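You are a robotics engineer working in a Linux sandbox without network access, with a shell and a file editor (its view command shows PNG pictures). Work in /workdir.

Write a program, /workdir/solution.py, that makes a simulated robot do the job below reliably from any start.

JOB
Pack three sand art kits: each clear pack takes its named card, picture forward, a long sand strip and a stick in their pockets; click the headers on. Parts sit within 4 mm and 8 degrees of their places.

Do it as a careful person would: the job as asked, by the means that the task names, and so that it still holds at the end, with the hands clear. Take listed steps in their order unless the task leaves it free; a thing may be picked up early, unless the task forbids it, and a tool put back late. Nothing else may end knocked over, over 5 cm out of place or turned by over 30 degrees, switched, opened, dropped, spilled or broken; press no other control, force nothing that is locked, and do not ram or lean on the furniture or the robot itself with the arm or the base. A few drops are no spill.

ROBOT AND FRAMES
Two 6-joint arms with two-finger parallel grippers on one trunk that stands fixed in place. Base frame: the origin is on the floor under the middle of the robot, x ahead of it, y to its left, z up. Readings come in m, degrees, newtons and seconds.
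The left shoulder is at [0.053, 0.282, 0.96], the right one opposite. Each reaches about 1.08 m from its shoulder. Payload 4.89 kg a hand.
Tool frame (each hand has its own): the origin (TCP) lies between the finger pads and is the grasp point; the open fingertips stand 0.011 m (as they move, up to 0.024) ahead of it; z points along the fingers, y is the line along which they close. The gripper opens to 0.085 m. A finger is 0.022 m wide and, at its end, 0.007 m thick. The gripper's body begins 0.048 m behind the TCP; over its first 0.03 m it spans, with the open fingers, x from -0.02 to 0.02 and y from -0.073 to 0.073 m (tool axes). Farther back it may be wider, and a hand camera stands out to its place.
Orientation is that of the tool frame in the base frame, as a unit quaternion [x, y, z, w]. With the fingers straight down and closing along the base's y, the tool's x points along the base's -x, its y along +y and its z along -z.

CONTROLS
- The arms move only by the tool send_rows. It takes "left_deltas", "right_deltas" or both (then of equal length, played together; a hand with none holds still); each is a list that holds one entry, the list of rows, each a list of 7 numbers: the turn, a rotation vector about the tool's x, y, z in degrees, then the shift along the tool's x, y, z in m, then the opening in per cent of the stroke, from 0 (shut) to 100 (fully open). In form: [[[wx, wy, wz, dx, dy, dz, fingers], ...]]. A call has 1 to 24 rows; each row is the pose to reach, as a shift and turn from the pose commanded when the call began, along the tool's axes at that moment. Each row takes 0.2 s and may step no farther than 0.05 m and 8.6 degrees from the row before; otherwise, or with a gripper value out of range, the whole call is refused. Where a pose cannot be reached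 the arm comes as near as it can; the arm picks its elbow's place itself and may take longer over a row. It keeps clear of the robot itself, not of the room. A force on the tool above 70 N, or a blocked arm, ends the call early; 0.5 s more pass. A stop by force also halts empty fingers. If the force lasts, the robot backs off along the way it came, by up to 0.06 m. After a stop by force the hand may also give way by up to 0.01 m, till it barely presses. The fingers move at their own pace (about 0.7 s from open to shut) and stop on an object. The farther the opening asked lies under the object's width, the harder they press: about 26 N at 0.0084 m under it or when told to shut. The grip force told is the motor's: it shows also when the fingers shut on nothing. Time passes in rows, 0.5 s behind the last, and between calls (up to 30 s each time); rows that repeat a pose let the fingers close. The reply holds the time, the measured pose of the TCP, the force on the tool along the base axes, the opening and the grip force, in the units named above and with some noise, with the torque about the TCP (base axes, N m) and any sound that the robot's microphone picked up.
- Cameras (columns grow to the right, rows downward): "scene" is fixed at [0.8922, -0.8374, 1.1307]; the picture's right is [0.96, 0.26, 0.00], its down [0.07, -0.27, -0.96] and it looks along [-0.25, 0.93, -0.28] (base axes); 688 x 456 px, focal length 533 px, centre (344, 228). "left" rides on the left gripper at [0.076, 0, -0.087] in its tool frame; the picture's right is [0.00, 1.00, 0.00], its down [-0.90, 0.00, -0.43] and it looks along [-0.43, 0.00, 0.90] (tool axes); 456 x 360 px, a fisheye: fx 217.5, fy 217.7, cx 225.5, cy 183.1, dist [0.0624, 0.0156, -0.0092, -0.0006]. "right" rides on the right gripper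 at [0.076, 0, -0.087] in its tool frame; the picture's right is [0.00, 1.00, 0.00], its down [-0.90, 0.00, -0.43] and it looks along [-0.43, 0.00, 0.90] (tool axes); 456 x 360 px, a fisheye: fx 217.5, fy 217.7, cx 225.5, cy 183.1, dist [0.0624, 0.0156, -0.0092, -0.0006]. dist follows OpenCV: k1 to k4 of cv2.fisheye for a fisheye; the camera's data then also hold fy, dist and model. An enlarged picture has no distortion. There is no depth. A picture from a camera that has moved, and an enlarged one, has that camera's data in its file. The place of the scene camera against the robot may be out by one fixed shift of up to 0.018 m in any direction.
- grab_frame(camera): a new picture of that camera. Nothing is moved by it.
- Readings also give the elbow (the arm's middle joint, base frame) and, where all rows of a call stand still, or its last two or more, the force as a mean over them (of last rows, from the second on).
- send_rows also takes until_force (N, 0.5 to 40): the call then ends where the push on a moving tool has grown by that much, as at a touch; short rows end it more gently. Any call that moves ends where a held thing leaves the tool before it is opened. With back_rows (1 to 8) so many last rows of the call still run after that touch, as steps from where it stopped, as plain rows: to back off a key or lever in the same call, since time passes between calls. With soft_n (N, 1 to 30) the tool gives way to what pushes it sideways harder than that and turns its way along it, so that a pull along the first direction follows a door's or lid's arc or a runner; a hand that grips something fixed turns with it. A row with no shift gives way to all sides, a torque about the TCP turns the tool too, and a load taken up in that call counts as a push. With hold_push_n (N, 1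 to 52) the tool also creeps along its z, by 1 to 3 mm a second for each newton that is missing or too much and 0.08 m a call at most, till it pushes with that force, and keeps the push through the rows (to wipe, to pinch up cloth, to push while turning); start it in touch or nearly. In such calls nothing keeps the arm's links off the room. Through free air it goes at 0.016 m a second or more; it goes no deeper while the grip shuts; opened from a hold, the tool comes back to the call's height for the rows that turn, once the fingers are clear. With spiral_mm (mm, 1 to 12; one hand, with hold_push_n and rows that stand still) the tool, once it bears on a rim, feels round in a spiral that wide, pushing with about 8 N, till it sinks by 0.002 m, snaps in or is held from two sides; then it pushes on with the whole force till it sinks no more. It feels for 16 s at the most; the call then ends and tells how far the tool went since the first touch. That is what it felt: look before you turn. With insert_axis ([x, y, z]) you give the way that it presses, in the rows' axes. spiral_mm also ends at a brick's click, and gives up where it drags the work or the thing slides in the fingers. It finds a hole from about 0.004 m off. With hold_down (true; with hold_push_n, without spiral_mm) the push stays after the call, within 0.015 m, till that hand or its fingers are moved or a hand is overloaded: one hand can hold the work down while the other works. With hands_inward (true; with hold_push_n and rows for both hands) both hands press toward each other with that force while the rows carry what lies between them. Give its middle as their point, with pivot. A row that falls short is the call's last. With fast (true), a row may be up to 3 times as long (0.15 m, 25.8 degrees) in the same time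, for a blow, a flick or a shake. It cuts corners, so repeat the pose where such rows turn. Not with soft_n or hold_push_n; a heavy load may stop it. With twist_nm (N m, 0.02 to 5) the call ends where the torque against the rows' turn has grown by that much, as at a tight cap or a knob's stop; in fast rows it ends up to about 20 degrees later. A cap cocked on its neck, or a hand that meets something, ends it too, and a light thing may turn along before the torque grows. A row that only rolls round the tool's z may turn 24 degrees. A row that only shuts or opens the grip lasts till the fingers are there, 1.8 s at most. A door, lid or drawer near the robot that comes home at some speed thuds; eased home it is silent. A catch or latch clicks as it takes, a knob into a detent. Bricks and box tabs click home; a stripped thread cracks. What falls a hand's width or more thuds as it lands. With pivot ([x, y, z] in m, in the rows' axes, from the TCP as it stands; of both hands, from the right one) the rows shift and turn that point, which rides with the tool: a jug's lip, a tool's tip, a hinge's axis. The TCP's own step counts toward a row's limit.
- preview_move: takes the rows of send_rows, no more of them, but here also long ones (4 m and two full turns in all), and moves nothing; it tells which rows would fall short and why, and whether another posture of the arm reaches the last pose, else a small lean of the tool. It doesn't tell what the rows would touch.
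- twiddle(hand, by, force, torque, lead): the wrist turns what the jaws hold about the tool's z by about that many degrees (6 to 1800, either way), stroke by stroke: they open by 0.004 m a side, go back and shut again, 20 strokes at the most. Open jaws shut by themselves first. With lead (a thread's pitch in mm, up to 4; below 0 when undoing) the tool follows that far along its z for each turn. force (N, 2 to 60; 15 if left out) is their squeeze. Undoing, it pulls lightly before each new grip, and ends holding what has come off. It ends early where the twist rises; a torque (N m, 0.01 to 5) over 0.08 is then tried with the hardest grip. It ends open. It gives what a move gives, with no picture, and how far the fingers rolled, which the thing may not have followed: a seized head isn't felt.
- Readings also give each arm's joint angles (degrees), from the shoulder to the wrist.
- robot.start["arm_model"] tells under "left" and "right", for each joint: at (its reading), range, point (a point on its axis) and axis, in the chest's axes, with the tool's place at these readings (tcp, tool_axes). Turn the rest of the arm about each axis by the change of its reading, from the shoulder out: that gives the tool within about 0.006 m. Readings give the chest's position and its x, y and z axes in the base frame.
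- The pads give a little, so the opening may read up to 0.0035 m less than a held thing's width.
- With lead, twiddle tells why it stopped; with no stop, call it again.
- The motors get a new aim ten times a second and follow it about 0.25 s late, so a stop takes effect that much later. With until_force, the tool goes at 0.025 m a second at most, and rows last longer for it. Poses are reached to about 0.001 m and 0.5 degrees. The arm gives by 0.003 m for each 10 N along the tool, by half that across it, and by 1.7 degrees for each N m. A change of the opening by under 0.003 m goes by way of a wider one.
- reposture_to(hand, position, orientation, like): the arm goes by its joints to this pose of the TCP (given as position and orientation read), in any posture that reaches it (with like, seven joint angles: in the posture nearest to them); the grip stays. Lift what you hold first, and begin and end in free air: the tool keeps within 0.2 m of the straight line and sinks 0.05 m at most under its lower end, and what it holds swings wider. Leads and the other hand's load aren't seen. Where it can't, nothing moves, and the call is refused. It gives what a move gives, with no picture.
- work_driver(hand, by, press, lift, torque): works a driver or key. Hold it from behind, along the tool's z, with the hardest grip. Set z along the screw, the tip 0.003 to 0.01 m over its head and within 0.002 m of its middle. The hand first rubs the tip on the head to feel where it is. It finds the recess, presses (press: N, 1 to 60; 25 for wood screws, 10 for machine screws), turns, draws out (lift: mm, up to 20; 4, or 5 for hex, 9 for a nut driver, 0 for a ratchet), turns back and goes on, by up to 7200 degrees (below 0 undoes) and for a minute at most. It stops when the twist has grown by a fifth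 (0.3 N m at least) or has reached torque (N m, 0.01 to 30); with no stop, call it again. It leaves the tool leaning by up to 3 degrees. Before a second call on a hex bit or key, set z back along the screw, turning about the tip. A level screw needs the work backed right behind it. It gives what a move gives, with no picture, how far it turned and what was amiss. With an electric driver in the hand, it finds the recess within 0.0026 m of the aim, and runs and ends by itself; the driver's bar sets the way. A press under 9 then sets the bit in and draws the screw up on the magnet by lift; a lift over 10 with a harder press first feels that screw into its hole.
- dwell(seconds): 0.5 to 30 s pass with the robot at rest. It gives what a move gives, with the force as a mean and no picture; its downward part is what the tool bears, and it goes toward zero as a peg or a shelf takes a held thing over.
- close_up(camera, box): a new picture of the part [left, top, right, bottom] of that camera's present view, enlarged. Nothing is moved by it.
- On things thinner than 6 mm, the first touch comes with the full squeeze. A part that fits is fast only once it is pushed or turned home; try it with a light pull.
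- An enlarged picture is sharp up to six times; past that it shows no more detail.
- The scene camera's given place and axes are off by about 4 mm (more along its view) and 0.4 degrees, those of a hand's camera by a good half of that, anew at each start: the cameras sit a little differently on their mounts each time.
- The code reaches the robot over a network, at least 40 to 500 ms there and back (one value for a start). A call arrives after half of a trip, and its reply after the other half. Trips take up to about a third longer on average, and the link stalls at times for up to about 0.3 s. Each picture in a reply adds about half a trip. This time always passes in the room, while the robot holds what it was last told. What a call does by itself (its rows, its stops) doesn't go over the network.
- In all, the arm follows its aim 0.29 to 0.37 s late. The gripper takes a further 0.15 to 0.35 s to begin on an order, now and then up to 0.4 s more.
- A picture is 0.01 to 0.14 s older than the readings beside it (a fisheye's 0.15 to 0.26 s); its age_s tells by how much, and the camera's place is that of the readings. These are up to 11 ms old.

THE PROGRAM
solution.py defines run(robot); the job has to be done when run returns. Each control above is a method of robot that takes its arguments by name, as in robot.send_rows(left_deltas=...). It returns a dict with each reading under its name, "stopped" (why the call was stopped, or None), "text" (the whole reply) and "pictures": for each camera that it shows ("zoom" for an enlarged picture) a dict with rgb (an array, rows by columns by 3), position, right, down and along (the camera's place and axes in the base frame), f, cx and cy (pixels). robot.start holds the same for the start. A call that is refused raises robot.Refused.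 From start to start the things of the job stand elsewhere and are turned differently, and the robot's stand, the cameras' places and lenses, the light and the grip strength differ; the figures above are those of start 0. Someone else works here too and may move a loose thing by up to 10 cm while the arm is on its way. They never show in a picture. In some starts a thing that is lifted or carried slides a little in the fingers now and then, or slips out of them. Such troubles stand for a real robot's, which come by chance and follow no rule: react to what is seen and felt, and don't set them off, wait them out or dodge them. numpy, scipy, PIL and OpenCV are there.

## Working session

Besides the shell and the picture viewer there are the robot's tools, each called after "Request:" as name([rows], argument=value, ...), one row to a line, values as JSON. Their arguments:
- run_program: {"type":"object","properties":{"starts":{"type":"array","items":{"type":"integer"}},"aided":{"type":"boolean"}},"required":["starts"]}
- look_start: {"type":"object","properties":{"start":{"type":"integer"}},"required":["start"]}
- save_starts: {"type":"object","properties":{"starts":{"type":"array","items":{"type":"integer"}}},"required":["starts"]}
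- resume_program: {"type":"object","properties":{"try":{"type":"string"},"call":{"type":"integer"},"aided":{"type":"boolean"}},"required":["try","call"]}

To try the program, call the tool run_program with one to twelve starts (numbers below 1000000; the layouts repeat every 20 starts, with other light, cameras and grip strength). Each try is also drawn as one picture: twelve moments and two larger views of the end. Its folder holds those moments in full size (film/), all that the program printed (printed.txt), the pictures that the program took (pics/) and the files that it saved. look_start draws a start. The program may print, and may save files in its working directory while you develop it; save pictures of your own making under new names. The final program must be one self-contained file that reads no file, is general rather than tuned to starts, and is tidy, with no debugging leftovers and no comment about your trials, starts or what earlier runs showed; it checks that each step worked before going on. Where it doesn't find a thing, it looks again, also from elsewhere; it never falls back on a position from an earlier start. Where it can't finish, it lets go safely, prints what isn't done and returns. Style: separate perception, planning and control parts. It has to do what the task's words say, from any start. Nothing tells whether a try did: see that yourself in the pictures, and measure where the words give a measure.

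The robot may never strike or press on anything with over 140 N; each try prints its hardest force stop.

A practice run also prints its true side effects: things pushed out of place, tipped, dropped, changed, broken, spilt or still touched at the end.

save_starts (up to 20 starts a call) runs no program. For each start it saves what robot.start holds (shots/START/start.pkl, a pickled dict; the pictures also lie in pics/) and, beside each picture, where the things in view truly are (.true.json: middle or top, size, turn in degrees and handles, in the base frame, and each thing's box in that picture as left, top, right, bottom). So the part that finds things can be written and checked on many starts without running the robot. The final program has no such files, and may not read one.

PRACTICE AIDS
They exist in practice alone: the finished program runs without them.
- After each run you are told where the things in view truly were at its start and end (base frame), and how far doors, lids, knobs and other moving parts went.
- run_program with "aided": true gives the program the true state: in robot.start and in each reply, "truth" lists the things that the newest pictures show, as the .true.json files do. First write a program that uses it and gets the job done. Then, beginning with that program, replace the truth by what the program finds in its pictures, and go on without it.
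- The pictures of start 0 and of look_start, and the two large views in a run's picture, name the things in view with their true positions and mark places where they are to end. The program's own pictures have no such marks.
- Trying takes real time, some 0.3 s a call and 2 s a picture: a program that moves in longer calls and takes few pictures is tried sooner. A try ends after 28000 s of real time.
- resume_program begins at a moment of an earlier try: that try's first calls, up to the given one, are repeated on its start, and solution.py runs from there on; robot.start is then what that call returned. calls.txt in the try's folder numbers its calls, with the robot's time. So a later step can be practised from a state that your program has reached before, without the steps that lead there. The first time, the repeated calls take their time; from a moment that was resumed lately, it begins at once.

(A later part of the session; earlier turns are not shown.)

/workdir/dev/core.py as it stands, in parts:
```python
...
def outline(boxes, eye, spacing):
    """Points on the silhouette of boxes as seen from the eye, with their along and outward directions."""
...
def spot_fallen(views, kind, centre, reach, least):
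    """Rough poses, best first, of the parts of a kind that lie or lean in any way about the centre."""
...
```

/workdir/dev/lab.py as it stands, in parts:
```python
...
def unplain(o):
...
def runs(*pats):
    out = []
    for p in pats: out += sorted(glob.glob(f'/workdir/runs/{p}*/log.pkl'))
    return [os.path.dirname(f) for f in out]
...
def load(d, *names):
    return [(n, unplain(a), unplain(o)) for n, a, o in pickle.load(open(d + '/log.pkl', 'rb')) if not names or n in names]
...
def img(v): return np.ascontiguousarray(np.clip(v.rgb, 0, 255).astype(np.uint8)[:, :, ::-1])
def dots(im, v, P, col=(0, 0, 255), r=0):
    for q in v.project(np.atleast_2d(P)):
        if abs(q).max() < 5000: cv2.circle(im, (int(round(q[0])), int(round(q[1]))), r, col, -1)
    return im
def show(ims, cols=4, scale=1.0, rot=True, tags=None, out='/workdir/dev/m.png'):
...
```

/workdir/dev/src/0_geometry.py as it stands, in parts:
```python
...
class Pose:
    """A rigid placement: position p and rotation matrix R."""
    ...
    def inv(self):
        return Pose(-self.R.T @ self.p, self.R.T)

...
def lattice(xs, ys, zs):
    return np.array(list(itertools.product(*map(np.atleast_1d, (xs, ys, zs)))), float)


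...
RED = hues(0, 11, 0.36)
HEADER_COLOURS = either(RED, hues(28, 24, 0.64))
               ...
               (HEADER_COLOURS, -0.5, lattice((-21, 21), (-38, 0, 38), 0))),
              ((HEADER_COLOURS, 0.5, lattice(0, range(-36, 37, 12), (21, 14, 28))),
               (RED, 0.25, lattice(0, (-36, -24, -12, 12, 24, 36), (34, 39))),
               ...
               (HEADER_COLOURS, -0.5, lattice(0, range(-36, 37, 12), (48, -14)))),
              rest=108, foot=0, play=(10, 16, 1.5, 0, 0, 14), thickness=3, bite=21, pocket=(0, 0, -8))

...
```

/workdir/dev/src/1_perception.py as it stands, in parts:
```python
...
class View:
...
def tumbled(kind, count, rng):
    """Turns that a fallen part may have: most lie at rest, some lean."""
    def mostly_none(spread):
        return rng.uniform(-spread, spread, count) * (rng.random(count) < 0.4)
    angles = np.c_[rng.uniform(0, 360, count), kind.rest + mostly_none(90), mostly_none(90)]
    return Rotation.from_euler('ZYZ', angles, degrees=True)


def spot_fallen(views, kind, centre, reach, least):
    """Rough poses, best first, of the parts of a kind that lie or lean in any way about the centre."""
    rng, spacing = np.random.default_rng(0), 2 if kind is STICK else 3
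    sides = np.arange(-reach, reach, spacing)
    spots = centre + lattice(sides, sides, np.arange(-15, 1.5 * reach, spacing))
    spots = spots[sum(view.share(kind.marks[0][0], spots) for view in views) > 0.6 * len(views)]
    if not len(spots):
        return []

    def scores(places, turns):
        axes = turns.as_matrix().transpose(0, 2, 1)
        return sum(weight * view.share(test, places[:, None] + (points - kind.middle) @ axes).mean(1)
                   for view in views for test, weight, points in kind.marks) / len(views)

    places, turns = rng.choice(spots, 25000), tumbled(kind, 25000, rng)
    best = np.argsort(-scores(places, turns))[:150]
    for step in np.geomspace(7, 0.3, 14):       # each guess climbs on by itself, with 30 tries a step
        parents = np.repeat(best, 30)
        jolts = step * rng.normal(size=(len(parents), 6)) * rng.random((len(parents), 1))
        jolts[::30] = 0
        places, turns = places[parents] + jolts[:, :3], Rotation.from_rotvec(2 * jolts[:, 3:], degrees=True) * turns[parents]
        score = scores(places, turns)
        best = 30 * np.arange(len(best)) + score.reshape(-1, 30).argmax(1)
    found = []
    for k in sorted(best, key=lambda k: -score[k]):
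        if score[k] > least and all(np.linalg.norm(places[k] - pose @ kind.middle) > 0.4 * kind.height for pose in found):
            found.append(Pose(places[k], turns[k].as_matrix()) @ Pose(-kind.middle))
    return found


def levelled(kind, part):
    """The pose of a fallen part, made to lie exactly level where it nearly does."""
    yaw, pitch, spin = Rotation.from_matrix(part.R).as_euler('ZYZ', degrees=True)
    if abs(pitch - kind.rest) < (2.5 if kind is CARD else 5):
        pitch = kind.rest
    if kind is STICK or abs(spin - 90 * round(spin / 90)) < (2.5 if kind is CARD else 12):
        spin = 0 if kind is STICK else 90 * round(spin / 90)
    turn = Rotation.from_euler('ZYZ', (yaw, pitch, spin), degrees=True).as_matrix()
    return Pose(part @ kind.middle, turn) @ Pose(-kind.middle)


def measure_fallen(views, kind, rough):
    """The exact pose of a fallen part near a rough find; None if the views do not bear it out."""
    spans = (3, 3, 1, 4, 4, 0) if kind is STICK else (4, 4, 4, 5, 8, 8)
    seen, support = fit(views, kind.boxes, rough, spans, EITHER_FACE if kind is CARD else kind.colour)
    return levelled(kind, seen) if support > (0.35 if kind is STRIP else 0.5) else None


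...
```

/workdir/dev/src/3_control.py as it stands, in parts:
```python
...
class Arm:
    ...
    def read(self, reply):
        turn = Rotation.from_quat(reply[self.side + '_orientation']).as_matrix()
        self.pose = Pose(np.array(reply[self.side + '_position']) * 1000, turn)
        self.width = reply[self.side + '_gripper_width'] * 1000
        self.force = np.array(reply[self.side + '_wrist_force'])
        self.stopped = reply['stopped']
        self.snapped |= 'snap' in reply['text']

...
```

```bash
cd /workdir/runs; cat > ../dev/rep2.sh <<'E'
#!/bin/bash
cd /workdir/runs
for d in $1*; do echo "== $d $(cat $d/printed.txt | tail -3)"; grep -vE "lined|sink|^[0-9]+ +grip|heard: snap|strays.* 85 . \[\]|survey|choose|INJECTED|AFTER DROP|heard: thud$|  sure|take .* True.*NORMAL" $d/said.txt | sed -E 's/ +/ /g; s/; the commanded.*//; s/the force on the tool changed by as much as was asked/touch/; s/long bamboo |long sand |red //g' | cut -c1-150; done
E
chmod +x ../dev/rep2.sh; ../dev/rep2.sh 023
```

```text
== 023_start220 
30 MODE stick
52 take right True off [-1.3 1. -1.2] 3.2 [ 0.5 -0.8 0.2]
64 NOT HELD right 3 [ 737.4 178.3 1008.3] 0.0
72 NOT SURE stick 0
75 NOT SURE stick 1
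79 NOT SURE stick 2
88 TRUTH [('stick', [-44, -33, -25], -177.0, 90)]
109 strays stick [-60, -150, -27] 85 3 [[-30, -93, 7], [5, -117, -30], [-40, -62, -35]]
131 strays stick [-30, -93, 7] 30 3 [[-26, -104, -7]]
131 SEARCH stick [-26, -103, -10] [93.2 78.2 0. ]
140 PINCH PLAN None None None None
140 RESULT stick LOST wall 196
== 023_start221 
29 MODE strip
52 take right True off [-0.6 -0.1 0.1] 5.5 [ 0. -0.3 -1.1]
62 NOT HELD right 6 [651.7 -99.5 989.5] 0.2
66 TRUTH [('strip', [-56, -201, 21], -90.0, 21)]
85 strays strip [-60, -150, -27] 85 3 [[-56, -202, 19]]
112 strays strip [-56, -202, 19] 30 3 []
142 strays strip [-60, -300, -27] 85 3 [[7, -209, 6]]
167 strays strip [7, -209, 6] 30 3 []
327 SEARCH strip None None
327 RESULT strip LOST wall 426
== 023_start222 
35 MODE header
58 take right True off [ 0.5 0.8 -1.3] 3.6 [-0.3 0.1 -0.6]
71 NOT HELD right 3 [683.7 109. 964.8] 0.1
79 NOT SURE header 0
83 NOT SURE header 1
88 NOT SURE header 2
98 TRUTH []
120 take right True off [ 0.4 0.5 -0.7] 3.8 [-0.5 0. 0.1]
125 ! right [ 728. -403.7 962.1] 0.0 stopped in row 5 (right hand): the held thing left the tool
125 short right [ 728. -403.7 962.1 -180. 5. -127. ] [ 728.8 -404.4 961.3 -180. 5. -126.6]
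129 NOT HELD right 3 [ 728. -403.7 962.1] 0.0
135 TRUTH []
159 take right True off [-0.5 1.1 1.6] 3.5 [-0.7 -0.4 0.3]
174 NOT HELD right 3 [686.6 110.9 962.8] 0.1
182 NOT SURE header 0
186 NOT SURE header 1
190 NOT SURE header 2
200 TRUTH []
224 take right True off [-0.4 -0.5 -0.6] 3.9 [ 0.3 -0.3 0. ]
274 take right True off [ 1.6 -0.9 0.3] 3.7 [-0.2 0. -0.2]
281 NOT HELD right 3 [ 830. -315. 854.3] 0.1
== 023_start223 
29 MODE strip
52 take right True off [-0.6 0.2 -0.3] 5.6 [-0.2 0.1 -0.4]
63 NOT HELD right 6 [636.1 78.9 991.8] 0.2
71 NOT SURE strip 0
74 NOT SURE strip 1
78 NOT SURE strip 2
87 TRUTH []
109 take right True off [ 1. -0.1 -0.9] 5.7 [-0.5 -0.6 0. ]
121 NOT HELD right 6 [637. 78.5 990.5] 0.3
128 NOT SURE strip 0
132 NOT SURE strip 1
135 NOT SURE strip 2
144 TRUTH [('strip', [59, -160, -24], -66.0, 90)]
180 strays strip [-60, -150, -27] 85 3 [[-40, -98, 4]]
202 strays strip [-40, -98, 4] 30 3 []
273 strays strip [100, -150, -27] 85 3 [[60, -159, -21]]
297 strays strip [60, -159, -21] 30 3 [[58, -159, -24]]
297 SEARCH strip [60, -160, -25] [24. 90. 0.]
305 PINCH PLAN None None None None
305 RESULT strip LOST wall 405
== 023_start227 
27 MODE stick
46 take right True off [0.4 1.3 1.8] 3.2 [0.3 0. 0.5]
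58 NOT HELD right 3 [ 786.1 124.9 1010.3] 0.1
65 NOT SURE stick 0
68 NOT SURE stick 1
72 NOT SURE stick 2
80 TRUTH [('stick', [-44, -68, -26], -177.0, 90)]
97 strays stick [-60, -150, -27] 85 3 [[-44, -69, -26], [-31, -101, 11], [9, -114, -34]]
115 strays stick [-44, -69, -26] 30 3 [[-45, -65, -24]]
115 SEARCH stick [-45, -65, -25] [92.8 90. 0. ]
122 PINCH PLAN None None None None
122 RESULT stick LOST wall 214
== 023_start228 
32 MODE card
59 take left True off [-0.8 -0.1 -0.5] 1.1 [-0.3 0. -0.8]
70 NOT HELD left 1 [ 762.2 322.8 1036.3] 0.0
75 TRUTH []
100 take left True off [ 0.2 0.3 -0.1] 1.2 [-0.4 0.6 0.2]
111 NOT HELD left 1 [ 762.8 319.4 1039.7] 0.0
116 TRUTH [('fish card', [-61, 302, -16], -90.0, 101)]
140 strays card [-60, 300, -27] 85 3 [[-60, 302, -14]]
172 strays card [-60, 302, -14] 30 3 [[-58, 303, -15]]
172 SEARCH card [-61, 303, -16] [179.6 100.3 0. ]
185 PINCH PLAN left 11 77 [680.7 318.7 779.6 180. 10.3 179.6]
211 ! left [680.8 319.3 774.8] 85.4 stopped in row 22 (left hand): touch
215 take left True off [ 0.4 -0.5 1.7] 77.4 [-3.6 -0.9 5. ]
238 IDENTIFY 0
262 take right True off [ 3.5 -0.3 -1.4] 1.3 [0.2 0.1 0.6]
270 HAND OVER True
301 RESULT card recovewall 447
332 take left True off [-2. -1.3 2.9] 1.2 [ 0.9 -0.2 -0.6]
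343 NOT HELD left 1 [ 816.7 243.9 1036.8] 0.0
348 TRUTH [('car card', [27, 325, -9], -180.0, 90)]
361 strays card [100, 300, -27] 85 3 [[29, 325, -11]]
391 strays card [29, 325, -11] 30 3 [[30, 325, -7]]
391 SEARCH card [27, 326, -9] [-90.1 90. -18. ]
404 short right [ 602.8 -224.1 1137.8 -179.9 20.1 179.9] [ 598.4 -230. 1142.2 180. 20.5 180. ]
404 PINCH PLAN left 8 77 [787.1 341.5 787.8 162. -0. -90.1]
429 ! left [788. 341.2 789.4] 85.2 stopped in row 20 (left hand): touch
433 take left True off [ 0.9 -0.4 -4.2] 74.8 [2.7 0. 3.8]
434 ! left [790.5 341.7 797.4] 73.4 stopped in row 4 (left hand): the held thing left the tool
434 short left [ 7.905e+02 3.417e+02 7.974e+02 1.620e+02 -1.000e-01 -9.020e+01] [796.3 341.5 816.4 162. -0. -90.1]
438 NOT HELD left 77 [790.4 341.5 797.9] 73.4
457 strays card [100, 300, -27] 85 3 [[28, 323, -8]]
487 strays card [28, 323, -8] 30 3 [[29, 327, -11]]
487 SEARCH card [28, 326, -10] [89.7 90. 17.5]
500 PINCH PLAN left 12 77 [788.3 327.8 787.7 162.5 0. -90.3]
524 ! left [787.6 328.3 789.4] 85.2 stopped in row 20 (left hand): touch
527 take left True off [-0.8 0.6 -3.6] 75.6 [ 2.3 -0.5 4.6]
529 ! left [793. 328.1 808.2] 73.1 stopped in row 6 (left hand): the held thing left the tool
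529 short left [ 7.930e+02 3.281e+02 8.082e+02 1.624e+02 1.000e-01 -9.020e+01] [797.3 327.7 816.3 162.5 0. -90.3]
533 NOT HELD left 77 [793. 328.1 808.3] 73.1
551 strays card [100, 300, -27] 85 3 [[31, 322, -8]]
578 strays card [31, 322, -8] 30 3 [[35, 327, -14]]
578 SEARCH card [32, 326, -11] [-90.6 90. -16. ]
590 PINCH PLAN left 11 77 [792.3 355.2 786.4 164. -0. -90.6]
620 ! left [793.2 355.1 788.3] 85.2 stopped in row 20 (left hand): touch
623 take left True off [ 0.1 -4.8 -3.8] 76.6 [16.2 0.5 0.3]
630 NOT HELD left 77 [794.8 355.3 814.2] 73.4
630 RESULT card LOST wall 834
== 023_start229 
31 MODE strip
53 take right True off [ 1.1 -0. -1.1] 5.7 [-0.3 0.9 0.5]
66 NOT HELD right 6 [639. 80.8 986.9] 0.1
73 NOT SURE strip 0
77 NOT SURE strip 1
80 NOT SURE strip 2
89 TRUTH [('strip', [-83, -89, -23], -92.0, 90)]
106 strays strip [-60, 0, -27] 85 3 [[-83, -92, -23]]
136 strays strip [-83, -92, -23] 30 3 [[-85, -89, -23]]
136 SEARCH strip [-85, -89, -23] [178. 90. 0.]
147 PINCH PLAN right 0 23 [ 583.5 -124.3 786.2 180. -0. 178. ]
162 ! right [ 584.3 -122.3 783. ] 35.3 stopped in row 21 (right hand): touch
166 take right True off [-1.3 1.8 2. ] 21.5 [-1.1 -1.3 5.2]
186 take left True off [-1.6 -1.3 -4.6] 6.0 [ 0.4 -1.5 0.3]
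195 HAND OVER True
223 RESULT strip recovewall 326
252 take right True off [-0.4 -0.6 -0.3] 5.6 [3. 0.1 0.1]
262 NOT HELD right 6 [ 658.8 -245.2 987.8] 0.0
266 TRUTH [('strip', [23, -213, 1], -104.0, 90)]
285 strays strip [-60, -150, -27] 85 3 [[23, -215, 1]]
314 strays strip [23, -215, 1] 30 3 [[21, -214, 0]]
314 SEARCH strip [21, -212, 0] [-13.9 90. 0. ]
325 PINCH PLAN None None None None
325 RESULT strip LOST wall 452
== 023_start230 
29 MODE card
52 take left True off [ 0.7 0.1 -0.2] 1.3 [ 0.1 0.7 -0.4]
61 NOT HELD left 1 [ 711.3 373. 1038.6] 0.0
65 TRUTH []
88 take left True off [-0.9 -0.3 0. ] 1.2 [ 0. -0.5 0.2]
100 NOT HELD left 1 [ 684.1 164.9 1037.7] 0.0
108 NOT SURE card 0
117 TRUTH [('fish card', [-73, 37, -26], 1.0, 90)]
167 strays card [-60, 150, -27] 85 3 [[-71, 47, -25]]
191 strays card [-71, 47, -25] 30 3 [[-71, 38, -26]]
191 SEARCH card [-74, 37, -27] [91.4 90. -0. ]
204 PINCH PLAN None None None None
204 RESULT card LOST wall 285
== 023_start231 
29 MODE header
47 take right True off [ 0.3 -1. 0.4] 3.4 [0.2 0.2 0.4]
60 NOT HELD right 3 [687.6 107.5 961. ] 0.0
67 NOT SURE header 0
70 NOT SURE header 1
74 NOT SURE header 2
83 TRUTH [('header', [-423, -92, -778], 137.0, 108)]
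104 take right True off [-0.3 -0.6 2. ] 3.4 [-0.3 -0.2 -0.4]
116 NOT HELD right 3 [686.9 106.3 960.6] 0.0
123 NOT SURE header 0
126 NOT SURE header 1
130 NOT SURE header 2
139 TRUTH [('header', [-423, -92, -778], 137.0, 108), ('header', [-38, 71, -6], -86.0, 159)]
206 strays header [-60, 0, -27] 85 3 [[-36, 70, -8], [-35, 74, 15], [-34, 57, -23], [-36, 88, -19], [-28, 57, 3], [-24, 77, -28]]
230 strays header [-36, 70, -8] 30 3 [[-38, 72, -7], [-36, 69, 13]]
230 SEARCH header [-38, 72, -10] [178. 158.4 0. ]
240 PINCH PLAN right 53 10 [ 652.6 66.8 799.8 -109. -10.6 -120.2]
256 take right True off [ 0.9 -0.7 -0.9] 9.4 [-9.1 -1. 1.7]
260 ! right [629.4 82.6 993.9] 0.0 stopped in row 10 (right hand): the held thing left the tool
260 short right [ 629.4 82.6 993.9 -108.6 -10.4 -120.5] [ 629. 82.6 1026.5 -109. -10.6 -120.2]
264 NOT HELD right 10 [629.1 82.8 992.7] 0.0
285 strays header [-60, 0, -27] 85 3 [[-49, -77, 0], [-56, -67, 17], [-47, -78, -19], [-66, -73, -15], [-50, -54, -9]]
311 strays header [-49, -77, 0] 30 3 [[-49, -76, 2]]
336 strays header [-56, -67, 17] 30 3 [[-49, -78, 2]]
395 strays header [-60, -150, -27] 85 3 [[-49, -75, 1], [-67, -77, -10], [-72, -120, -29], [-48, -88, -12], [-65, -130, -11], [-57, -67, 14], [-59, -1
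419 strays header [-49, -75, 1] 30 3 [[-49, -77, 1]]
445 strays header [-67, -77, -10] 30 3 [[-50, -77, -1]]
602 SEARCH header None None
602 RESULT header LOST wall 762
== 023_start232 
27 MODE header
45 take right True off [-0.6 0.1 -1. ] 3.5 [-0.8 0.1 -0.5]
58 NOT HELD right 3 [735.5 57.2 960. ] 0.1
65 NOT SURE header 0
68 NOT SURE header 1
72 NOT SURE header 2
80 TRUTH []
97 take right True off [ 1.6 1. -0.1] 3.4 [-0.4 -0.6 0.7]
110 NOT HELD right 3 [737.9 60. 962.7] 0.2
117 NOT SURE header 0
121 NOT SURE header 1
124 NOT SURE header 2
133 TRUTH [('header', [76, -353, -18], 21.0, 108)]
150 strays header [-60, 0, -27] 85 3 [[-18, 71, 4], [-24, 63, 23], [-12, 77, -13]]
173 strays header [-18, 71, 4] 30 3 [[-19, 76, 4]]
196 strays header [-24, 63, 23] 30 3 [[-25, 80, 13]]
292 strays header [-60, 150, -27] 85 3 [[-27, 81, 5], [-22, 91, -21], [-15, 77, -10], [-22, 87, 21]]
314 strays header [-27, 81, 5] 30 3 [[-16, 82, 6]]
340 strays header [-22, 91, -21] 30 3 []
414 strays header [100, -300, -27] 85 3 [[77, -353, -18], [82, -369, -11], [82, -354, -35], [64, -357, -39]]
441 strays header [77, -353, -18] 30 3 [[78, -354, -18]]
441 SEARCH header [76, -353, -19] [111.3 108. 0. ]
441 PINCH PLAN right 6 10 [ 804.1 -406.5 796.7 -162. 0. -158.7]
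468 take right True off [ 0.3 0.2 -1.2] 10.5 [-1.5 1.4 4.7]
486 take left True off [-0.3 0.6 -1.7] 4.0 [0.5 2.7 1.5]
493 HAND OVER True
520 RESULT header recovewall 751
542 take right True off [-0.6 -0.2 1. ] 3.6 [-0.5 -0.5 -0.4]
551 NOT HELD right 3 [ 844.6 -466.8 985.6] 0.0
554 TRUTH [('header', [-3, 97, 119], -90.0, 2)]
564 strays header [100, -450, -27] 85 3 [[85, -428, -18], [92, -422, -34], [87, -444, -9], [82, -426, 5], [95, -421, -5]]
591 strays header [85, -428, -18] 30 3 [[91, -428, -12]]
616 strays header [92, -422, -34] 30 3 [[91, -428, -17]]
639 strays header [100, -300, -27] 85 3 [[101, -419, -29]]
665 strays header [101, -419, -29] 30 3 [[91, -428, -14]]
813 SEARCH header None None
813 RESULT header LOST wall 1116
== 023_start233 
32 MODE stick
54 take right True off [ 2.2 -0.9 -0.3] 3.1 [-0.4 0.3 0.4]
67 NOT HELD right 3 [ 730.4 -18.5 1009.6] 0.0
75 NOT SURE stick 0
79 NOT SURE stick 1
82 NOT SURE stick 2
92 TRUTH [('stick', [-60, 101, -26], -147.0, 90)]
112 strays stick [-60, 0, -27] 85 3 [[-53, 89, -26], [23, -74, 32], [17, 47, 64], [20, -21, 46], [-29, -64, -36], [13, 16, 84]]
137 strays stick [-53, 89, -26] 30 3 [[-61, 101, -25]]
137 SEARCH stick [-61, 101, -26] [-57.3 90. 0. ]
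148 PINCH PLAN left 10 3 [682.7 35.6 784.7 180. 0. 122.7]
176 ! left [681.7 35.6 784.3] 12.3 stopped in row 21 (left hand): touch
184 NOT HELD left 3 [682.4 35.6 786.5] 0.0
186 take left False off [ 0.2 -0.4 -1.9] 12.1 [ 0.4 0.2 -0.1]
208 strays stick [-60, 150, -27] 85 3 [[-63, 98, -25]]
235 strays stick [-63, 98, -25] 30 3 [[-64, 99, -25]]
235 SEARCH stick [-65, 98, -26] [-57.2 90. 0. ]
245 PINCH PLAN left 2 3 [ 685.8 21.9 784.9 -180. 0. 122.8]
266 ! left [686.7 22.4 784.3] 12.4 stopped in row 22 (left hand): touch
270 take left True off [-0.1 1. 0.9] 2.7 [-2.3 -0.9 4.5]
289 take right True off [-1.3 0.4 -0. ] 2.7 [0. 1.4 2.9]
298 HAND OVER True
330 RESULT stick recovewall 472
361 take right True off [-2.1 -0.8 -2. ] 3.2 [-0.4 0.4 1. ]
373 NOT HELD right 3 [ 737. -112.7 1010.3] 0.0
382 NOT SURE stick 1
385 NOT SURE stick 2
395 TRUTH [('stick', [-5, 71, 57], 67.0, 177), ('stick', [-47, 20, -26], 163.0, 90)]
438 strays stick [100, -150, -27] 85 3 [[25, -151, -7]]
464 strays stick [25, -151, -7] 30 3 []
517 strays stick [-60, 0, -27] 85 3 [[-48, 19, -25], [-27, 86, -5], [-37, 81, 33], [-37, 56, -25], [-27, -31, 26], [23, -62, 26]]
539 strays stick [-48, 19, -25] 30 3 [[-47, 19, -26]]
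539 SEARCH stick [-48, 19, -25] [73.2 90. 0. ]
546 PINCH PLAN None None None None
546 RESULT stick LOST wall 731
== 023_start234 
29 MODE card
51 take left True off [ 1.1 -0.9 1.3] 1.5 [-0.7 -0.1 -1.5]
62 NOT HELD left 1 [ 735.7 112. 1038.9] 0.0
70 NOT SURE card 0
79 TRUTH [('fish card', [-92, 102, -26], -90.0, 90)]
128 strays card [-60, 150, -27] 85 3 [[-94, 105, -26]]
157 strays card [-94, 105, -26] 30 3 [[-92, 105, -28]]
157 SEARCH card [-91, 102, -25] [-179.8 90. 0. ]
169 PINCH PLAN left 0 77 [ 666.4 116.8 773.6 -180. -0. -179.8]
187 ! left [666.7 116.2 770.7] 85.2 stopped in row 22 (left hand): touch
190 take left True off [-0.8 0.5 -0.8] 76.5 [0.9 1.8 6.2]
212 IDENTIFY 0
234 take right True off [ 0.9 1.7 -0.8] 1.0 [ 0.3 -1.9 0.5]
242 HAND OVER True
267 RESULT card recovewall 380
293 take left True off [ 0.3 -0.4 1.5] 1.2 [-0.1 0.5 0.1]
305 NOT HELD left 1 [ 735.4 16.8 1038.3] 0.0
313 NOT SURE card 1
322 TRUTH [('car card', [-9, 186, -9], -82.0, 90)]
335 strays card [100, 150, -27] 85 3 [[-8, 186, -7]]
359 strays card [-8, 186, -7] 30 3 [[-12, 186, -7]]
359 SEARCH card [-8, 185, -8] [-172.4 90. 19.4]
371 PINCH PLAN left 18 77 [ 777.7 207. 790. -160.6 -0. -172.4]
391 ! left [777.6 205.2 790.9] 84.9 stopped in row 20 (left hand): touch
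398 take left True off [-0.1 -2.2 -2.1] 74.6 [0.6 0.1 3.6]
399 ! left [777.9 208.4 795.8] 73.3 stopped in row 3 (left hand): the held thing left the tool
399 short left [ 7.779e+02 2.084e+02 7.958e+02 -1.606e+02 -1.000e-01 -1.722e+02] [ 776.3 216.9 818.3 -160.6 -0. -172.4]
402 NOT HELD left 77 [777.3 208.8 796.7] 73.3
418 strays card [100, 150, -27] 85 3 [[-8, 185, -7]]
441 strays card [-8, 185, -7] 30 3 [[-13, 185, -9]]
441 SEARCH card [-9, 184, -7] [-172.7 90. 19.7]
450 PINCH PLAN left 22 77 [ 719.3 198.1 790.2 -160.3 -0. -172.7]
471 ! left [719.7 198.4 791.2] 85.4 stopped in row 21 (left hand): touch
474 ! left [719.5 198.7 793.5] 73.2 stopped in row 10 (left hand): the held thing left the tool
477 NOT HELD left 77 [719.5 198.7 793.6] 73.5
479 take left False off [-0.5 -0.2 -2.5] 85.3 [-0.6 0.1 0.6]
502 strays card [-60, 150, -27] 85 3 [[-10, 182, -6]]
523 strays card [-10, 182, -6] 30 3 [[-11, 183, -6]]
523 SEARCH card [-10, 182, -8] [ 5.1 90. -20.4]
532 PINCH PLAN left 21 77 [ 731.2 198.7 789.9 -159.3 9.4 -171.4]
549 ! left [730.9 199.9 793.3] 85.3 stopped in row 20 (left hand): touch
555 NOT HELD left 77 [730.5 200.1 794.4] 74.2
557 take left False off [-0.3 -0.5 -5.9] 85.3 [ 0.4 -0.9 0.1]
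561 RESULT card LOST wall 724
```

```bash
cd /workdir/runs; for d in 01[4-6]*; do if grep -q "NOT HELD" $d/said.txt; then echo "== $d"; grep -B4 -A3 "NOT HELD" $d/said.txt | sed -E 's/ +/ /g' | cut -c1-140 | grep -vE "lined|sink"; fi; done | head -150
```

```text
== 014_start0
236 choose strip 1 0 [ 7.622e+02 -9.530e+01 7.623e+02 -0.000e+00 -2.000e-01 -4.000e-01]
244 grip 5.6 [-0.1 -0.2 -0.1]
247 ! right [762. -96.5 885.7] 0.1 stopped in row 7 (right hand): the held thing left the tool; the commanded pose is now the measured one
247 short right [762. -96.5 885.7 179.9 4.9 -90.2] [ 762.1 -97.4 886.3 -180. 5. -90.4]
250 NOT HELD strip [762. -96.5 885.6] 0.1
250 choose strip 1 None None
263 survey strip 0 {0: [822.0, -95.0, -1.0], 1: [762.0, -96.0, 1.0]}
263 choose strip 1 0 [ 7.624e+02 -9.570e+01 7.625e+02 -0.000e+00 -5.000e-01 7.000e-01]
== 015_start23
474 choose header 0 0 [ 654.7 -441.3 759.1 0. 0. 12.4]
491 grip 3.7 [-0.1 -0.3 0. ]
494 ! right [ 653.8 -443.2 853.4] 0.4 stopped in row 7 (right hand): the held thing left the tool; the commanded pose is now the measured on
494 short right [ 653.8 -443.2 853.4 179.7 5.1 -77.6] [ 653.3 -442.8 853.2 180. 5. -77.7]
498 NOT HELD header [ 653.8 -443.2 853.4] 0.4
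498 choose header 0 None None
503 survey header 0 {0: [784.0, -374.0, 1.0], 1: [798.0, -260.0, -3.0], 2: [654.0, -440.0, 14.0]}
503 choose header 0 0 [ 654.3 -440.5 759. 0. 0. 13.8]
== 015_start25
452 choose header 0 None None
456 survey header 0 {0: [748.0, -471.0, 2.0], 1: [933.0, -469.0, -3.0]}
459 choose header 0 0 [ 748.4 -470.8 759.4 0. 0. 2.2]
471 grip 3.4 [ 0.1 -0.6 -0.1]
477 NOT HELD header [ 748.6 -471.9 852.1] 0.0
477 choose header 0 None None
482 survey header 0 {0: [933.0, -468.0, -3.0], 1: [746.0, -472.0, 3.0]}
482 choose header 0 0 [ 745.7 -472.2 759.4 0. 0. 3. ]
== 015_start26
358 sure stick 0
362 choose stick 1 0 [ 7.460e+02 -1.214e+02 7.635e+02 2.200e+00 1.900e+00 -3.000e-01]
371 grip 0.0 [0.1 0.2 0.3]
374 NOT HELD stick [ 746.7 -125.7 856.6] 0.0
378 FETCH FAILED
378 choose stick 1 None None
391 survey stick 0 {0: [772.0, -137.0, -0.0], 1: [652.0, -136.0, -0.0]}
== 016_start32
338 choose stick 0 0 [ 7.018e+02 -2.863e+02 7.639e+02 2.500e+00 2.300e+00 -1.000e-01]
350 grip 3.1 [ 0.3 0.1 -0.3]
358 ! right [ 732.8 -13.1 1011. ] 0.2 heard: thud | stopped in row 10 (right hand): the held thing left the tool; the commanded pose is now 
358 short right [ 732.8 -13.1 1011. -178.8 5.3 -89.8] [ 737.2 33.6 1010. -178.2 5. -90. ]
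361 NOT HELD stick [ 732.8 -14.1 1011.9] 0.2
361 choose stick 0 None None
374 survey stick 0 {0: [822.0, -286.0, -0.0], 1: [762.0, -286.0, -0.0]}
374 choose stick 0 0 [ 7.624e+02 -2.863e+02 7.638e+02 2.400e+00 1.700e+00 -1.000e-01]
== 016_start33
42 choose card 0 0 [ 7.634e+02 2.203e+02 7.652e+02 1.000e-01 -3.300e+00 3.000e-01]
57 grip 1.2 [-0.6 -0.6 0. ]
59 ! left [761.8 222.4 934.9] 0.1 stopped in row 8 (left hand): the held thing left the tool; the commanded pose is now the measured one
59 short left [761.8 222.4 934.9 179.7 5. 90.3] [762.9 222.3 937. 180. 4.9 90.3]
63 NOT HELD card [761.7 222.5 935. ] 0.1
63 choose card 0 None None
74 survey card 0 {'fish': [763.0, 221.0, 1.0], 'car': [819.0, 142.0, -0.0], 'deer': [707.0, 298.0, 0.0]}
74 choose card 0 0 [7.628e+02 2.210e+02 7.654e+02 1.000e-01 1.400e+00 6.000e-01]
--
402 choose stick 0 0 [ 702.4 -337.3 764.1 1.9 1.9 0. ]
416 grip 3.1 [ 1.6 -0.9 0.6]
418 ! right [ 703.8 -343.2 907.3] 0.0 stopped in row 8 (right hand): the held thing left the tool; the commanded pose is now the measured on
418 short right [ 703.8 -343.2 907.3 179.6 6.7 -89.8] [ 702.7 -342.4 907.9 180. 6.9 -90. ]
422 NOT HELD stick [ 703.8 -343.2 907.3] 0.0
422 choose stick 0 None None
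436 survey stick 0 {0: [823.0, -337.0, 0.0], 1: [763.0, -337.0, 0.0], 2: [703.0, -336.0, 0.0]}
436 choose stick 0 0 [ 702.8 -336.4 764.2 4.5 0. 0. ]
== 016_start34
37 choose card 0 0 [ 7.624e+02 3.204e+02 7.644e+02 2.000e-01 -3.100e+00 1.000e-01]
52 grip 1.1 [-0.2 -0.4 0. ]
54 ! left [761.8 321.8 935.5] 0.0 stopped in row 7 (left hand): the held thing left the tool; the commanded pose is now the measured one
54 short left [ 761.8 321.8 935.5 -179.9 4.6 90.1] [761.9 322. 936.3 180. 4.8 90.1]
58 NOT HELD card [761.8 321.8 935.5] 0.0
58 choose card 0 None None
68 survey card 0 {'fish': [762.0, 321.0, 0.0], 'car': [818.0, 242.0, 0.0], 'deer': [706.0, 398.0, 0.0]}
68 choose card 0 0 [7.620e+02 3.205e+02 7.643e+02 3.000e-01 4.100e+00 3.000e-01]
--
216 choose strip 0 0 [ 7.014e+02 -1.956e+02 7.626e+02 -1.000e-01 -0.000e+00 2.000e-01]
228 grip 5.6 [-0.9 -0.4 -0.2]
235 ! right [739.4 127.7 989.3] 0.0 heard: thud | stopped in row 11 (right hand): the held thing left the tool; the commanded pose is now th
235 short right [ 739.4 127.7 989.3 -178.9 4.5 -90. ] [ 740.4 128.8 990.3 -179. 5. -90.1]
238 NOT HELD strip [739.7 127.6 989.2] 0.0
247 grip 0.0 [-0.5 0.2 0.7]
248 ! right [ 745.3 134.2 1037.9] 0.0 right hand out of reach, approached as far as the arm can: row 1 (row 1: joint 3 at its end (1 is at t
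248 short right [ 745.3 134.2 1037.9 -178.7 4.5 -90. ] [ 752. 139.9 1038.7 -178.9 4.5 -90. ]
== 016_start35
461 choose header 0 0 [ 850.4 -467. 759.6 0. 0. -19. ]
477 grip 3.5 [ 0. -1. 0.9]
484 ! right [ 820.4 -243.6 958.9] 0.0 heard: thud | stopped in row 8 (right hand): the held thing left the tool; the commanded pose is now t
484 short right [ 820.4 -243.6 958.9 -179.1 4.6 -100.6] [ 786.3 59.9 960.8 -178. 5. -89.7]
487 NOT HELD header [ 821. -245.8 959.9] 0.0
487 choose header 0 None None
491 survey header 0 {0: [756.0, -133.0, -8.0], 1: [773.0, -372.0, -13.0], 2: [929.0, -165.0, -71.0]}
491 choose header 0 0 [ 772.9 -372.5 760. 0. 0. -13.1]
== 016_start37
171 choose card 2 0 [ 6.572e+02 4.979e+02 7.648e+02 -1.000e-01 -3.200e+00 1.000e-01]
181 grip 1.0 [-0.1 0.2 -0.7]
197 ! left [ 713.4 19.2 1003.8] 0.0 stopped in row 7 (left hand): the held thing left the tool; the commanded pose is now the measured one
197 short left [ 713.4 19.2 1003.8 -179.8 2. 90. ] [ 714. 19.1 1001.7 179.8 2. 90. ]
201 NOT HELD card [ 713.4 19.3 1003.9] 0.0
208 grip 0.0 [ 0. -0.3 0.1]
219 PUSHED HOME
221 NOT SURE card 2
== 016_start44
130 choose card 2 15 [ 7.547e+02 3.985e+02 7.640e+02 -0.000e+00 -2.800e+00 4.000e-01]
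140 grip 1.3 [ 1.9 -1. 0. ]
146 ! left [ 774.8 131. 1037.9] 0.1 heard: thud | stopped in row 10 (left hand): the held thing left the tool; the commanded pose is now the
146 short left [ 774.8 131. 1037.9 179.5 19.7 90.2] [ 789.3 -73.1 1036.7 178.9 20. 89.8]
150 NOT HELD card [ 774.5 132.6 1037.9] 0.1
150 choose card 2 None None
158 survey card 0 {}
158 choose card 2 None None
```

```bash
cd /workdir/dev; cat > /tmp/e.py <<'E'
exec(open('/workdir/dev/lab.py').read())
ims=[];tags=[]
for pat,ks in (('023_start221',[0]),('023_start223',[0]),('023_start232',[0,5]),('023_start220',[0]),('023_start234',[1])):
    L=[(a,o) for n,a,o in load(runs(pat)[0],'spot_fallen') if a[3]==30]
    for k in ks:
        a,o=L[k]
        found=spot_fallen(a[0],a[1],a[2],30,0.3)
        for v in a[0]:
            im=img(v)
            if found: dots(im,v,found[0]@outline(a[1].boxes,found[0].inv()@v.camera.p,4)[0],col=(255,0,255),r=1)
            ims.append(im); tags.append(pat[-3:]+f' {k}')
show(ims,cols=6,scale=0.66,tags=tags)
E
python3 /tmp/e.py
```

```text
(no output)
```

View /workdir/dev/m.png

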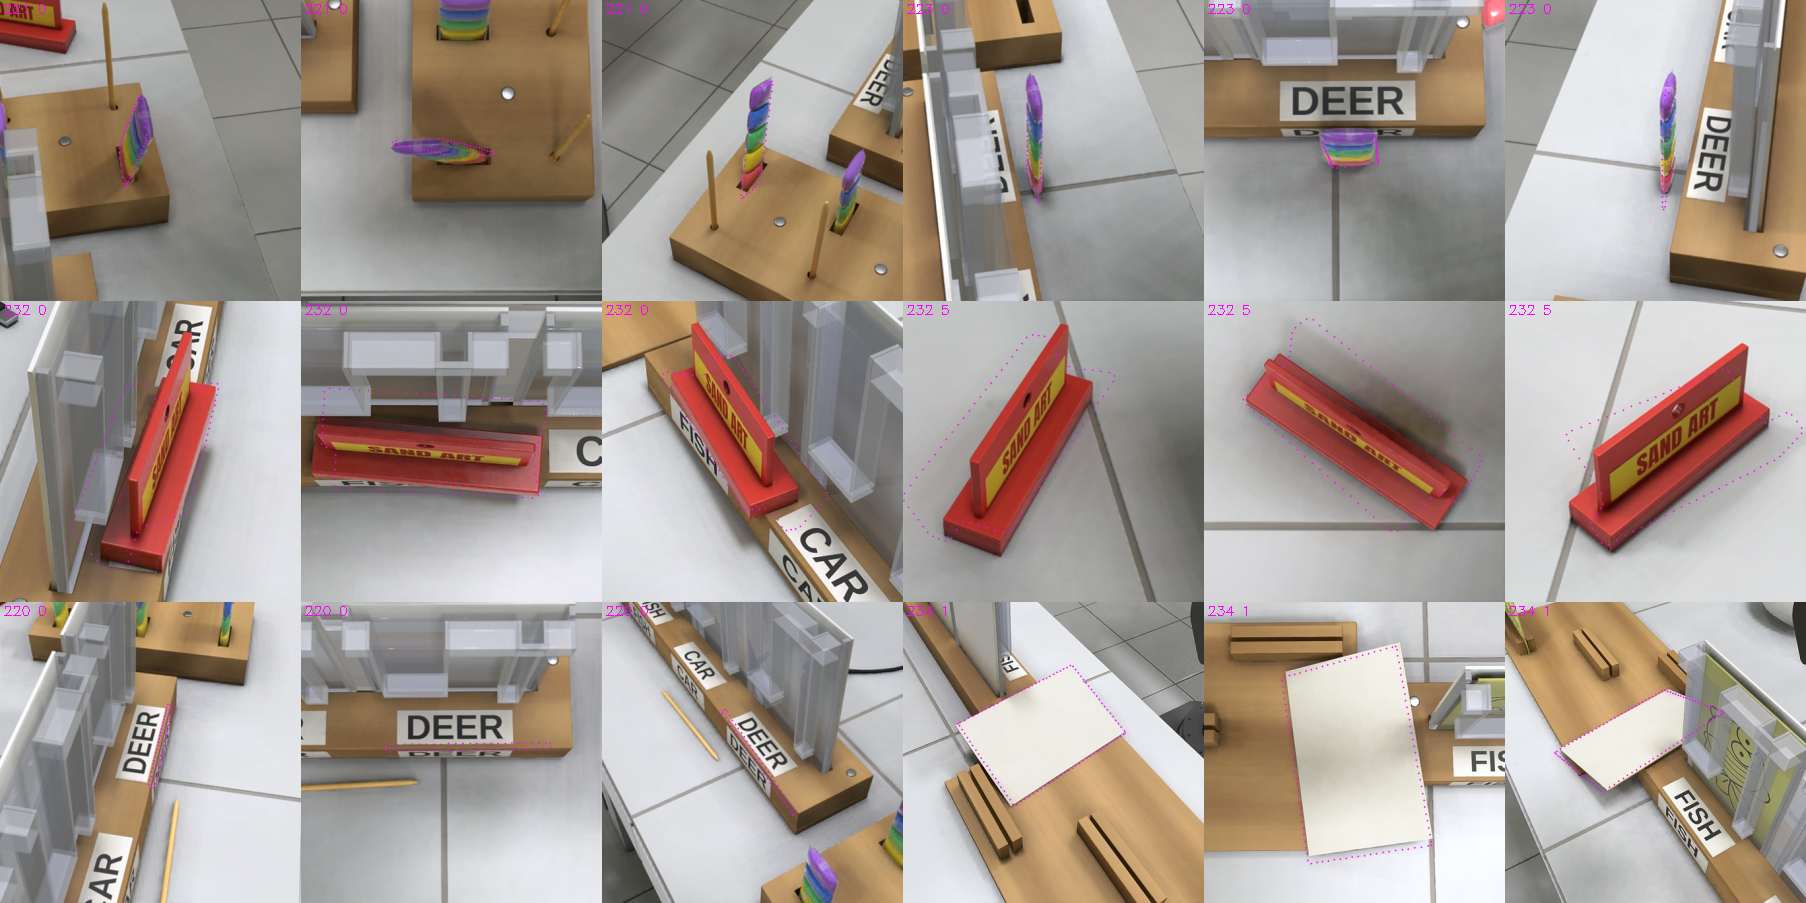

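```bash
cd /workdir/dev; cat > ds.py <<'E'
# dataset of close looks at fallen parts: (tag, kind, views, centre, truth list, stand)
exec(open('/workdir/dev/lab.py').read())
def cases(kinds, pats=('019','022','023'), reach=30):
    for d in runs(*pats):
        raw=pickle.load(open(d+'/log.pkl','rb'))
        T=[];st=None;k=0
        for n,a,o in raw:
            if n=='stand': st=unplain(a[0])
            if n=='measure_stand' and o and st is None: st=unplain(o)
            if n=='drop' and isinstance(a[1],list): T=a[1]
            if n=='fallen' and a[0]['name'] in kinds and a[2] and reach==30:
                a=unplain(a); k+=1
                yield f'{d[-3:]}.{k}',a[0],a[2],np.r_[a[1][:2],a[3]['centre'][2]*1000],[a[3]],st
            if n=='spot_fallen' and a[3]==reach and a[1]['name'] in kinds:
                a=unplain(a); k+=1
                yield f'{d[-3:]}.{k}',a[1],a[0],a[2],[t for t in T if a[1].name in t['name']],st
E
python3 - <<'E'
def sub(f,a,b):
    s=open(f).read(); assert s.count(a)==1,(f,a,s.count(a)); open(f,'w').write(s.replace(a,b))
G,P,L,C=['src/'+n for n in ('0_geometry.py','1_perception.py','2_planning.py','3_control.py')]
sub(P,'''most lie at rest, some lean."""''','''most lie at rest, some lean or stand."""''')
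sub(P,"kind.rest + mostly_none(90), mostly_none(90)]","kind.rest * (rng.random(count) < 0.8) + mostly_none(90), mostly_none(90)]")
E
cat > tf.py <<'E'
exec(open('/workdir/dev/ds.py').read())
import time
src=open('/workdir/dev/src/1_perception.py').read()
a=src.index('def spot_fallen'); b=src.index('def levelled')
exec(src[a:b].replace("@ Pose(-kind.middle))","@ Pose(-kind.middle)); found[-1].score=score[k]"))
_fit=fit; SUP=[]
def fit(*a,**k):
    o=_fit(*a,**k); SUP.append(o[1]); return o
for tag,kind,views,centre,T,st in cases(sys.argv[1].split(','),sys.argv[2:] or ('019','022','023')):
    found=spot_fallen(views,kind,centre,30,0.4); txt=''
    t=min(T,key=lambda t:np.linalg.norm(np.array(t['centre'])*1000-centre),default=None)
    c=np.array(t['centre'])*1000 if t and np.linalg.norm(np.array(t['centre'])*1000-centre)<45 else None
    for r in found[:3]:
        SUP.clear(); m=measure_fallen(views,kind,r) or r
        txt+=f" | {r.score:.2f} {max(SUP):.2f} {(m@kind.middle-(c if c is not None else st.p)).round().astype(int).tolist()} {np.degrees(np.arccos(m.R[2,2])):.0f}"
    print(tag,len(views),t['tilt'] if c is not None else '--',txt)
E
(python3 tf.py header > /tmp/h.txt &  python3 tf.py strip > /tmp/s.txt; wait); cat /tmp/h.txt /tmp/s.txt
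```

```text
100.1 3 108  | 0.98 0.94 [1, 0, -2] 108 | 0.89 0.51 [0, -1, 1] 108 | 0.68 0.17 [-14, -8, 30] 107
103.1 3 108  | 0.99 0.58 [0, 0, 2] 108 | 0.82 0.41 [0, 7, 19] 127 | 0.68 0.31 [-1, -2, -17] 106
107.1 3 108  | 0.96 0.66 [1, 1, -6] 94 | 0.91 0.55 [-1, -1, 1] 120 | 0.66 0.25 [-5, 3, 25] 93
231.1 3 159  | 0.91 0.71 [0, 1, -2] 159 | 0.82 0.30 [3, 2, 20] 117 | 0.76 0.19 [10, 15, -8] 109
231.2 3 0  | 0.87 0.34 [12, 43, 8] 101 | 0.68 0.19 [12, 24, 4] 100 | 0.67 0.16 [-1, 43, -7] 91
231.3 3 --  | 0.90 0.42 [-50, -77, 1] 100 | 0.72 0.19 [-50, -63, 11] 91 | 0.68 0.16 [-64, -74, -7] 114
231.4 3 --  | 0.86 0.38 [-50, -75, -1] 96 | 0.71 0.25 [-50, -76, 16] 96 | 0.65 0.16 [-64, -74, -14] 105
231.5 3 0  | 0.84 0.37 [12, 42, 4] 101 | 0.69 0.11 [-2, 38, -8] 93 | 0.66 0.21 [6, 46, 27] 79
232.1 3 0  | 0.76 0.29 [4, 0, -17] 55 | 0.75 0.31 [-1, -8, 1] 148 | 0.66 0.16 [-3, 11, -4] 36
232.2 3 0  | 0.73 0.22 [-5, -1, -7] 157 | 0.63 0.27 [-8, 0, 10] 28 | 0.60 0.22 [-5, -17, 14] 154
232.3 3 0  | 0.77 0.21 [4, -4, -15] 52 | 0.70 0.20 [5, -6, -33] 112 | 0.68 0.24 [5, 10, -26] 113
232.4 3 0  | 0.70 0.26 [-6, -7, -27] 147 | 0.67 0.30 [-4, 5, -6] 154 | 0.66 0.18 [2, 17, -35] 111
232.5 3 108  | 0.99 0.88 [0, 1, -1] 108 | 0.73 0.25 [-2, 2, -15] 92
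232.6 3 0  | 0.79 0.13 [1, 2, -9] 62 | 0.63 0.15 [4, 0, -26] 121 | 0.62 0.13 [12, 19, -21] 116
232.7 3 0  | 0.76 0.18 [1, 8, -11] 51 | 0.69 0.16 [-3, -6, -1] 117 | 0.66 0.17 [6, 4, -28] 135
232.8 3 0  | 0.78 0.12 [1, 4, -10] 60 | 0.67 0.24 [-2, 5, 13] 155 | 0.65 0.10 [-7, -13, -11] 56
100.1 3 90  | 1.00 0.80 [-1, 1, -2] 90
100.2 3 92 
101.1 3 15  | 0.88 0.52 [0, 1, -1] 15
101.2 3 28  | 0.84 0.58 [0, -1, -2] 28
103.1 3 16  | 0.85 0.50 [0, 0, 2] 17
107.1 3 90  | 1.00 0.79 [0, -1, -2] 90
113.1 3 90  | 0.99 0.77 [0, 1, -2] 90
113.2 3 90  | 0.85 0.44 [1, -1, 4] 90
116.1 3 90  | 1.00 0.67 [2, 0, 2] 90
116.2 3 90  | 0.95 0.66 [-1, 2, 2] 90
200.1 3 --  | 0.97 0.74 [40, -209, -1] 90
200.2 3 --  | 0.96 0.77 [43, -210, 0] 90
200.3 3 --  | 0.98 0.77 [42, -210, -1] 90
200.4 3 --  | 0.99 0.75 [40, -210, -1] 90
200.5 3 --  | 0.95 0.76 [42, -210, -1] 90
200.6 3 --  | 0.94 0.75 [40, -210, -1] 90
200.7 3 --  | 0.97 0.78 [42, -210, -1] 90
221.1 3 21  | 0.63 0.49 [-1, 0, -2] 19
221.2 3 0  | 0.64 0.54 [0, 0, -2] 0
223.1 3 0  | 0.70 0.48 [1, 0, -9] 1
223.2 3 90  | 1.00 0.80 [1, 0, -1] 90
229.1 3 90  | 1.00 0.72 [2, 0, 0] 90
229.2 3 90  | 0.99 0.59 [-1, 1, 0] 90
```

```bash
cd /workdir/dev; python3 - <<'E'
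def sub(f,a,b):
    s=open(f).read(); assert s.count(a)==1,(f,a,s.count(a)); open(f,'w').write(s.replace(a,b))
G,P,L,C=['src/'+n for n in ('0_geometry.py','1_perception.py','2_planning.py','3_control.py')]
s=open(G).read()
a=s.index("              ((HEADER_COLOURS, 0.5, lattice(0, range(-36, 37, 12), (21, 14, 28)))"); b=s.index("              rest=108")
s=s[:a]+'''              ((HEADER_COLOURS, 0.2, lattice(0, range(-36, 37, 12), (14, 21, 28))),
               (RED, 0.3, lattice(0, range(-39, 40, 13), 41)),
               (RED, 0.1, lattice(0, (-39, 39), (20, 30, 36))),
               (HEADER_COLOURS, 0.4, lattice((-11, 11), (-44, -30, 0, 30, 44), (1, 9)))),
'''+s[b:]
open(G,'w').write(s)
E
python3 tf.py header
```

```text
100.1 3 108  | 1.00 0.16 [-9, -4, -6] 87 | 1.00 0.21 [-2, 7, -24] 70 | 0.98 0.17 [-13, 3, 11] 67
103.1 3 108  | 0.97 0.57 [1, -1, 1] 101 | 0.94 0.19 [6, 8, -16] 90 | 0.92 0.17 [-12, 2, -16] 109
107.1 3 108  | 0.97 0.91 [0, 1, -2] 108 | 0.94 0.32 [9, 8, -20] 114 | 0.90 0.25 [0, 7, 15] 113
231.1 3 159  | 0.96 0.41 [2, 4, 7] 28 | 0.95 0.18 [2, -10, -6] 116 | 0.94 0.37 [12, 6, -6] 115
231.2 3 0  | 0.99 0.23 [-3, 36, -18] 88 | 0.98 0.21 [1, 24, -6] 68 | 0.93 0.23 [3, 38, 7] 38
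231.3 3 --  | 0.97 0.21 [-59, -76, -2] 55 | 0.95 0.28 [-59, -93, -9] 108 | 0.94 0.33 [-58, -92, 8] 113
231.4 3 --  | 0.99 0.20 [-60, -88, -13] 36 | 0.96 0.22 [-63, -106, -15] 91 | 0.95 0.15 [-60, -81, 4] 36
231.5 3 0  | 0.98 0.21 [-1, 21, -14] 60 | 0.95 0.24 [0, 38, -16] 49 | 0.93 0.24 [-3, 32, 3] 167
232.1 3 0  | 0.95 0.45 [0, -2, -1] 3 | 0.91 0.37 [-2, 2, -25] 69 | 0.88 0.31 [4, -16, -22] 115
232.2 3 0  | 0.84 0.45 [0, -2, -1] 2 | 0.76 0.32 [-3, 4, -18] 18 | 0.73 0.21 [-9, -11, 12] 138
232.3 3 0  | 0.96 0.57 [3, -4, -14] 1 | 0.93 0.62 [-2, -3, -21] 23 | 0.86 0.39 [9, 15, -32] 94
232.4 3 0  | 0.86 0.46 [-2, 0, -21] 22 | 0.84 0.36 [6, 20, -53] 103 | 0.82 0.30 [1, 11, -34] 29
232.5 3 108  | 0.99 0.89 [0, 1, -1] 108 | 0.88 0.33 [1, -14, -9] 4 | 0.83 0.22 [6, -12, 13] 101
232.6 3 0  | 0.99 0.85 [0, 0, 0] 0 | 0.93 0.42 [-2, 0, -24] 176 | 0.77 0.32 [0, 17, -17] 4
232.7 3 0  | 0.97 0.70 [0, 0, 0] 0 | 0.91 0.45 [0, 4, -22] 177 | 0.80 0.24 [-7, -17, -35] 78
232.8 3 0  | 0.98 0.78 [0, 0, 0] 0 | 0.91 0.40 [-1, 2, -22] 174 | 0.78 0.31 [-3, -15, -23] 7
```

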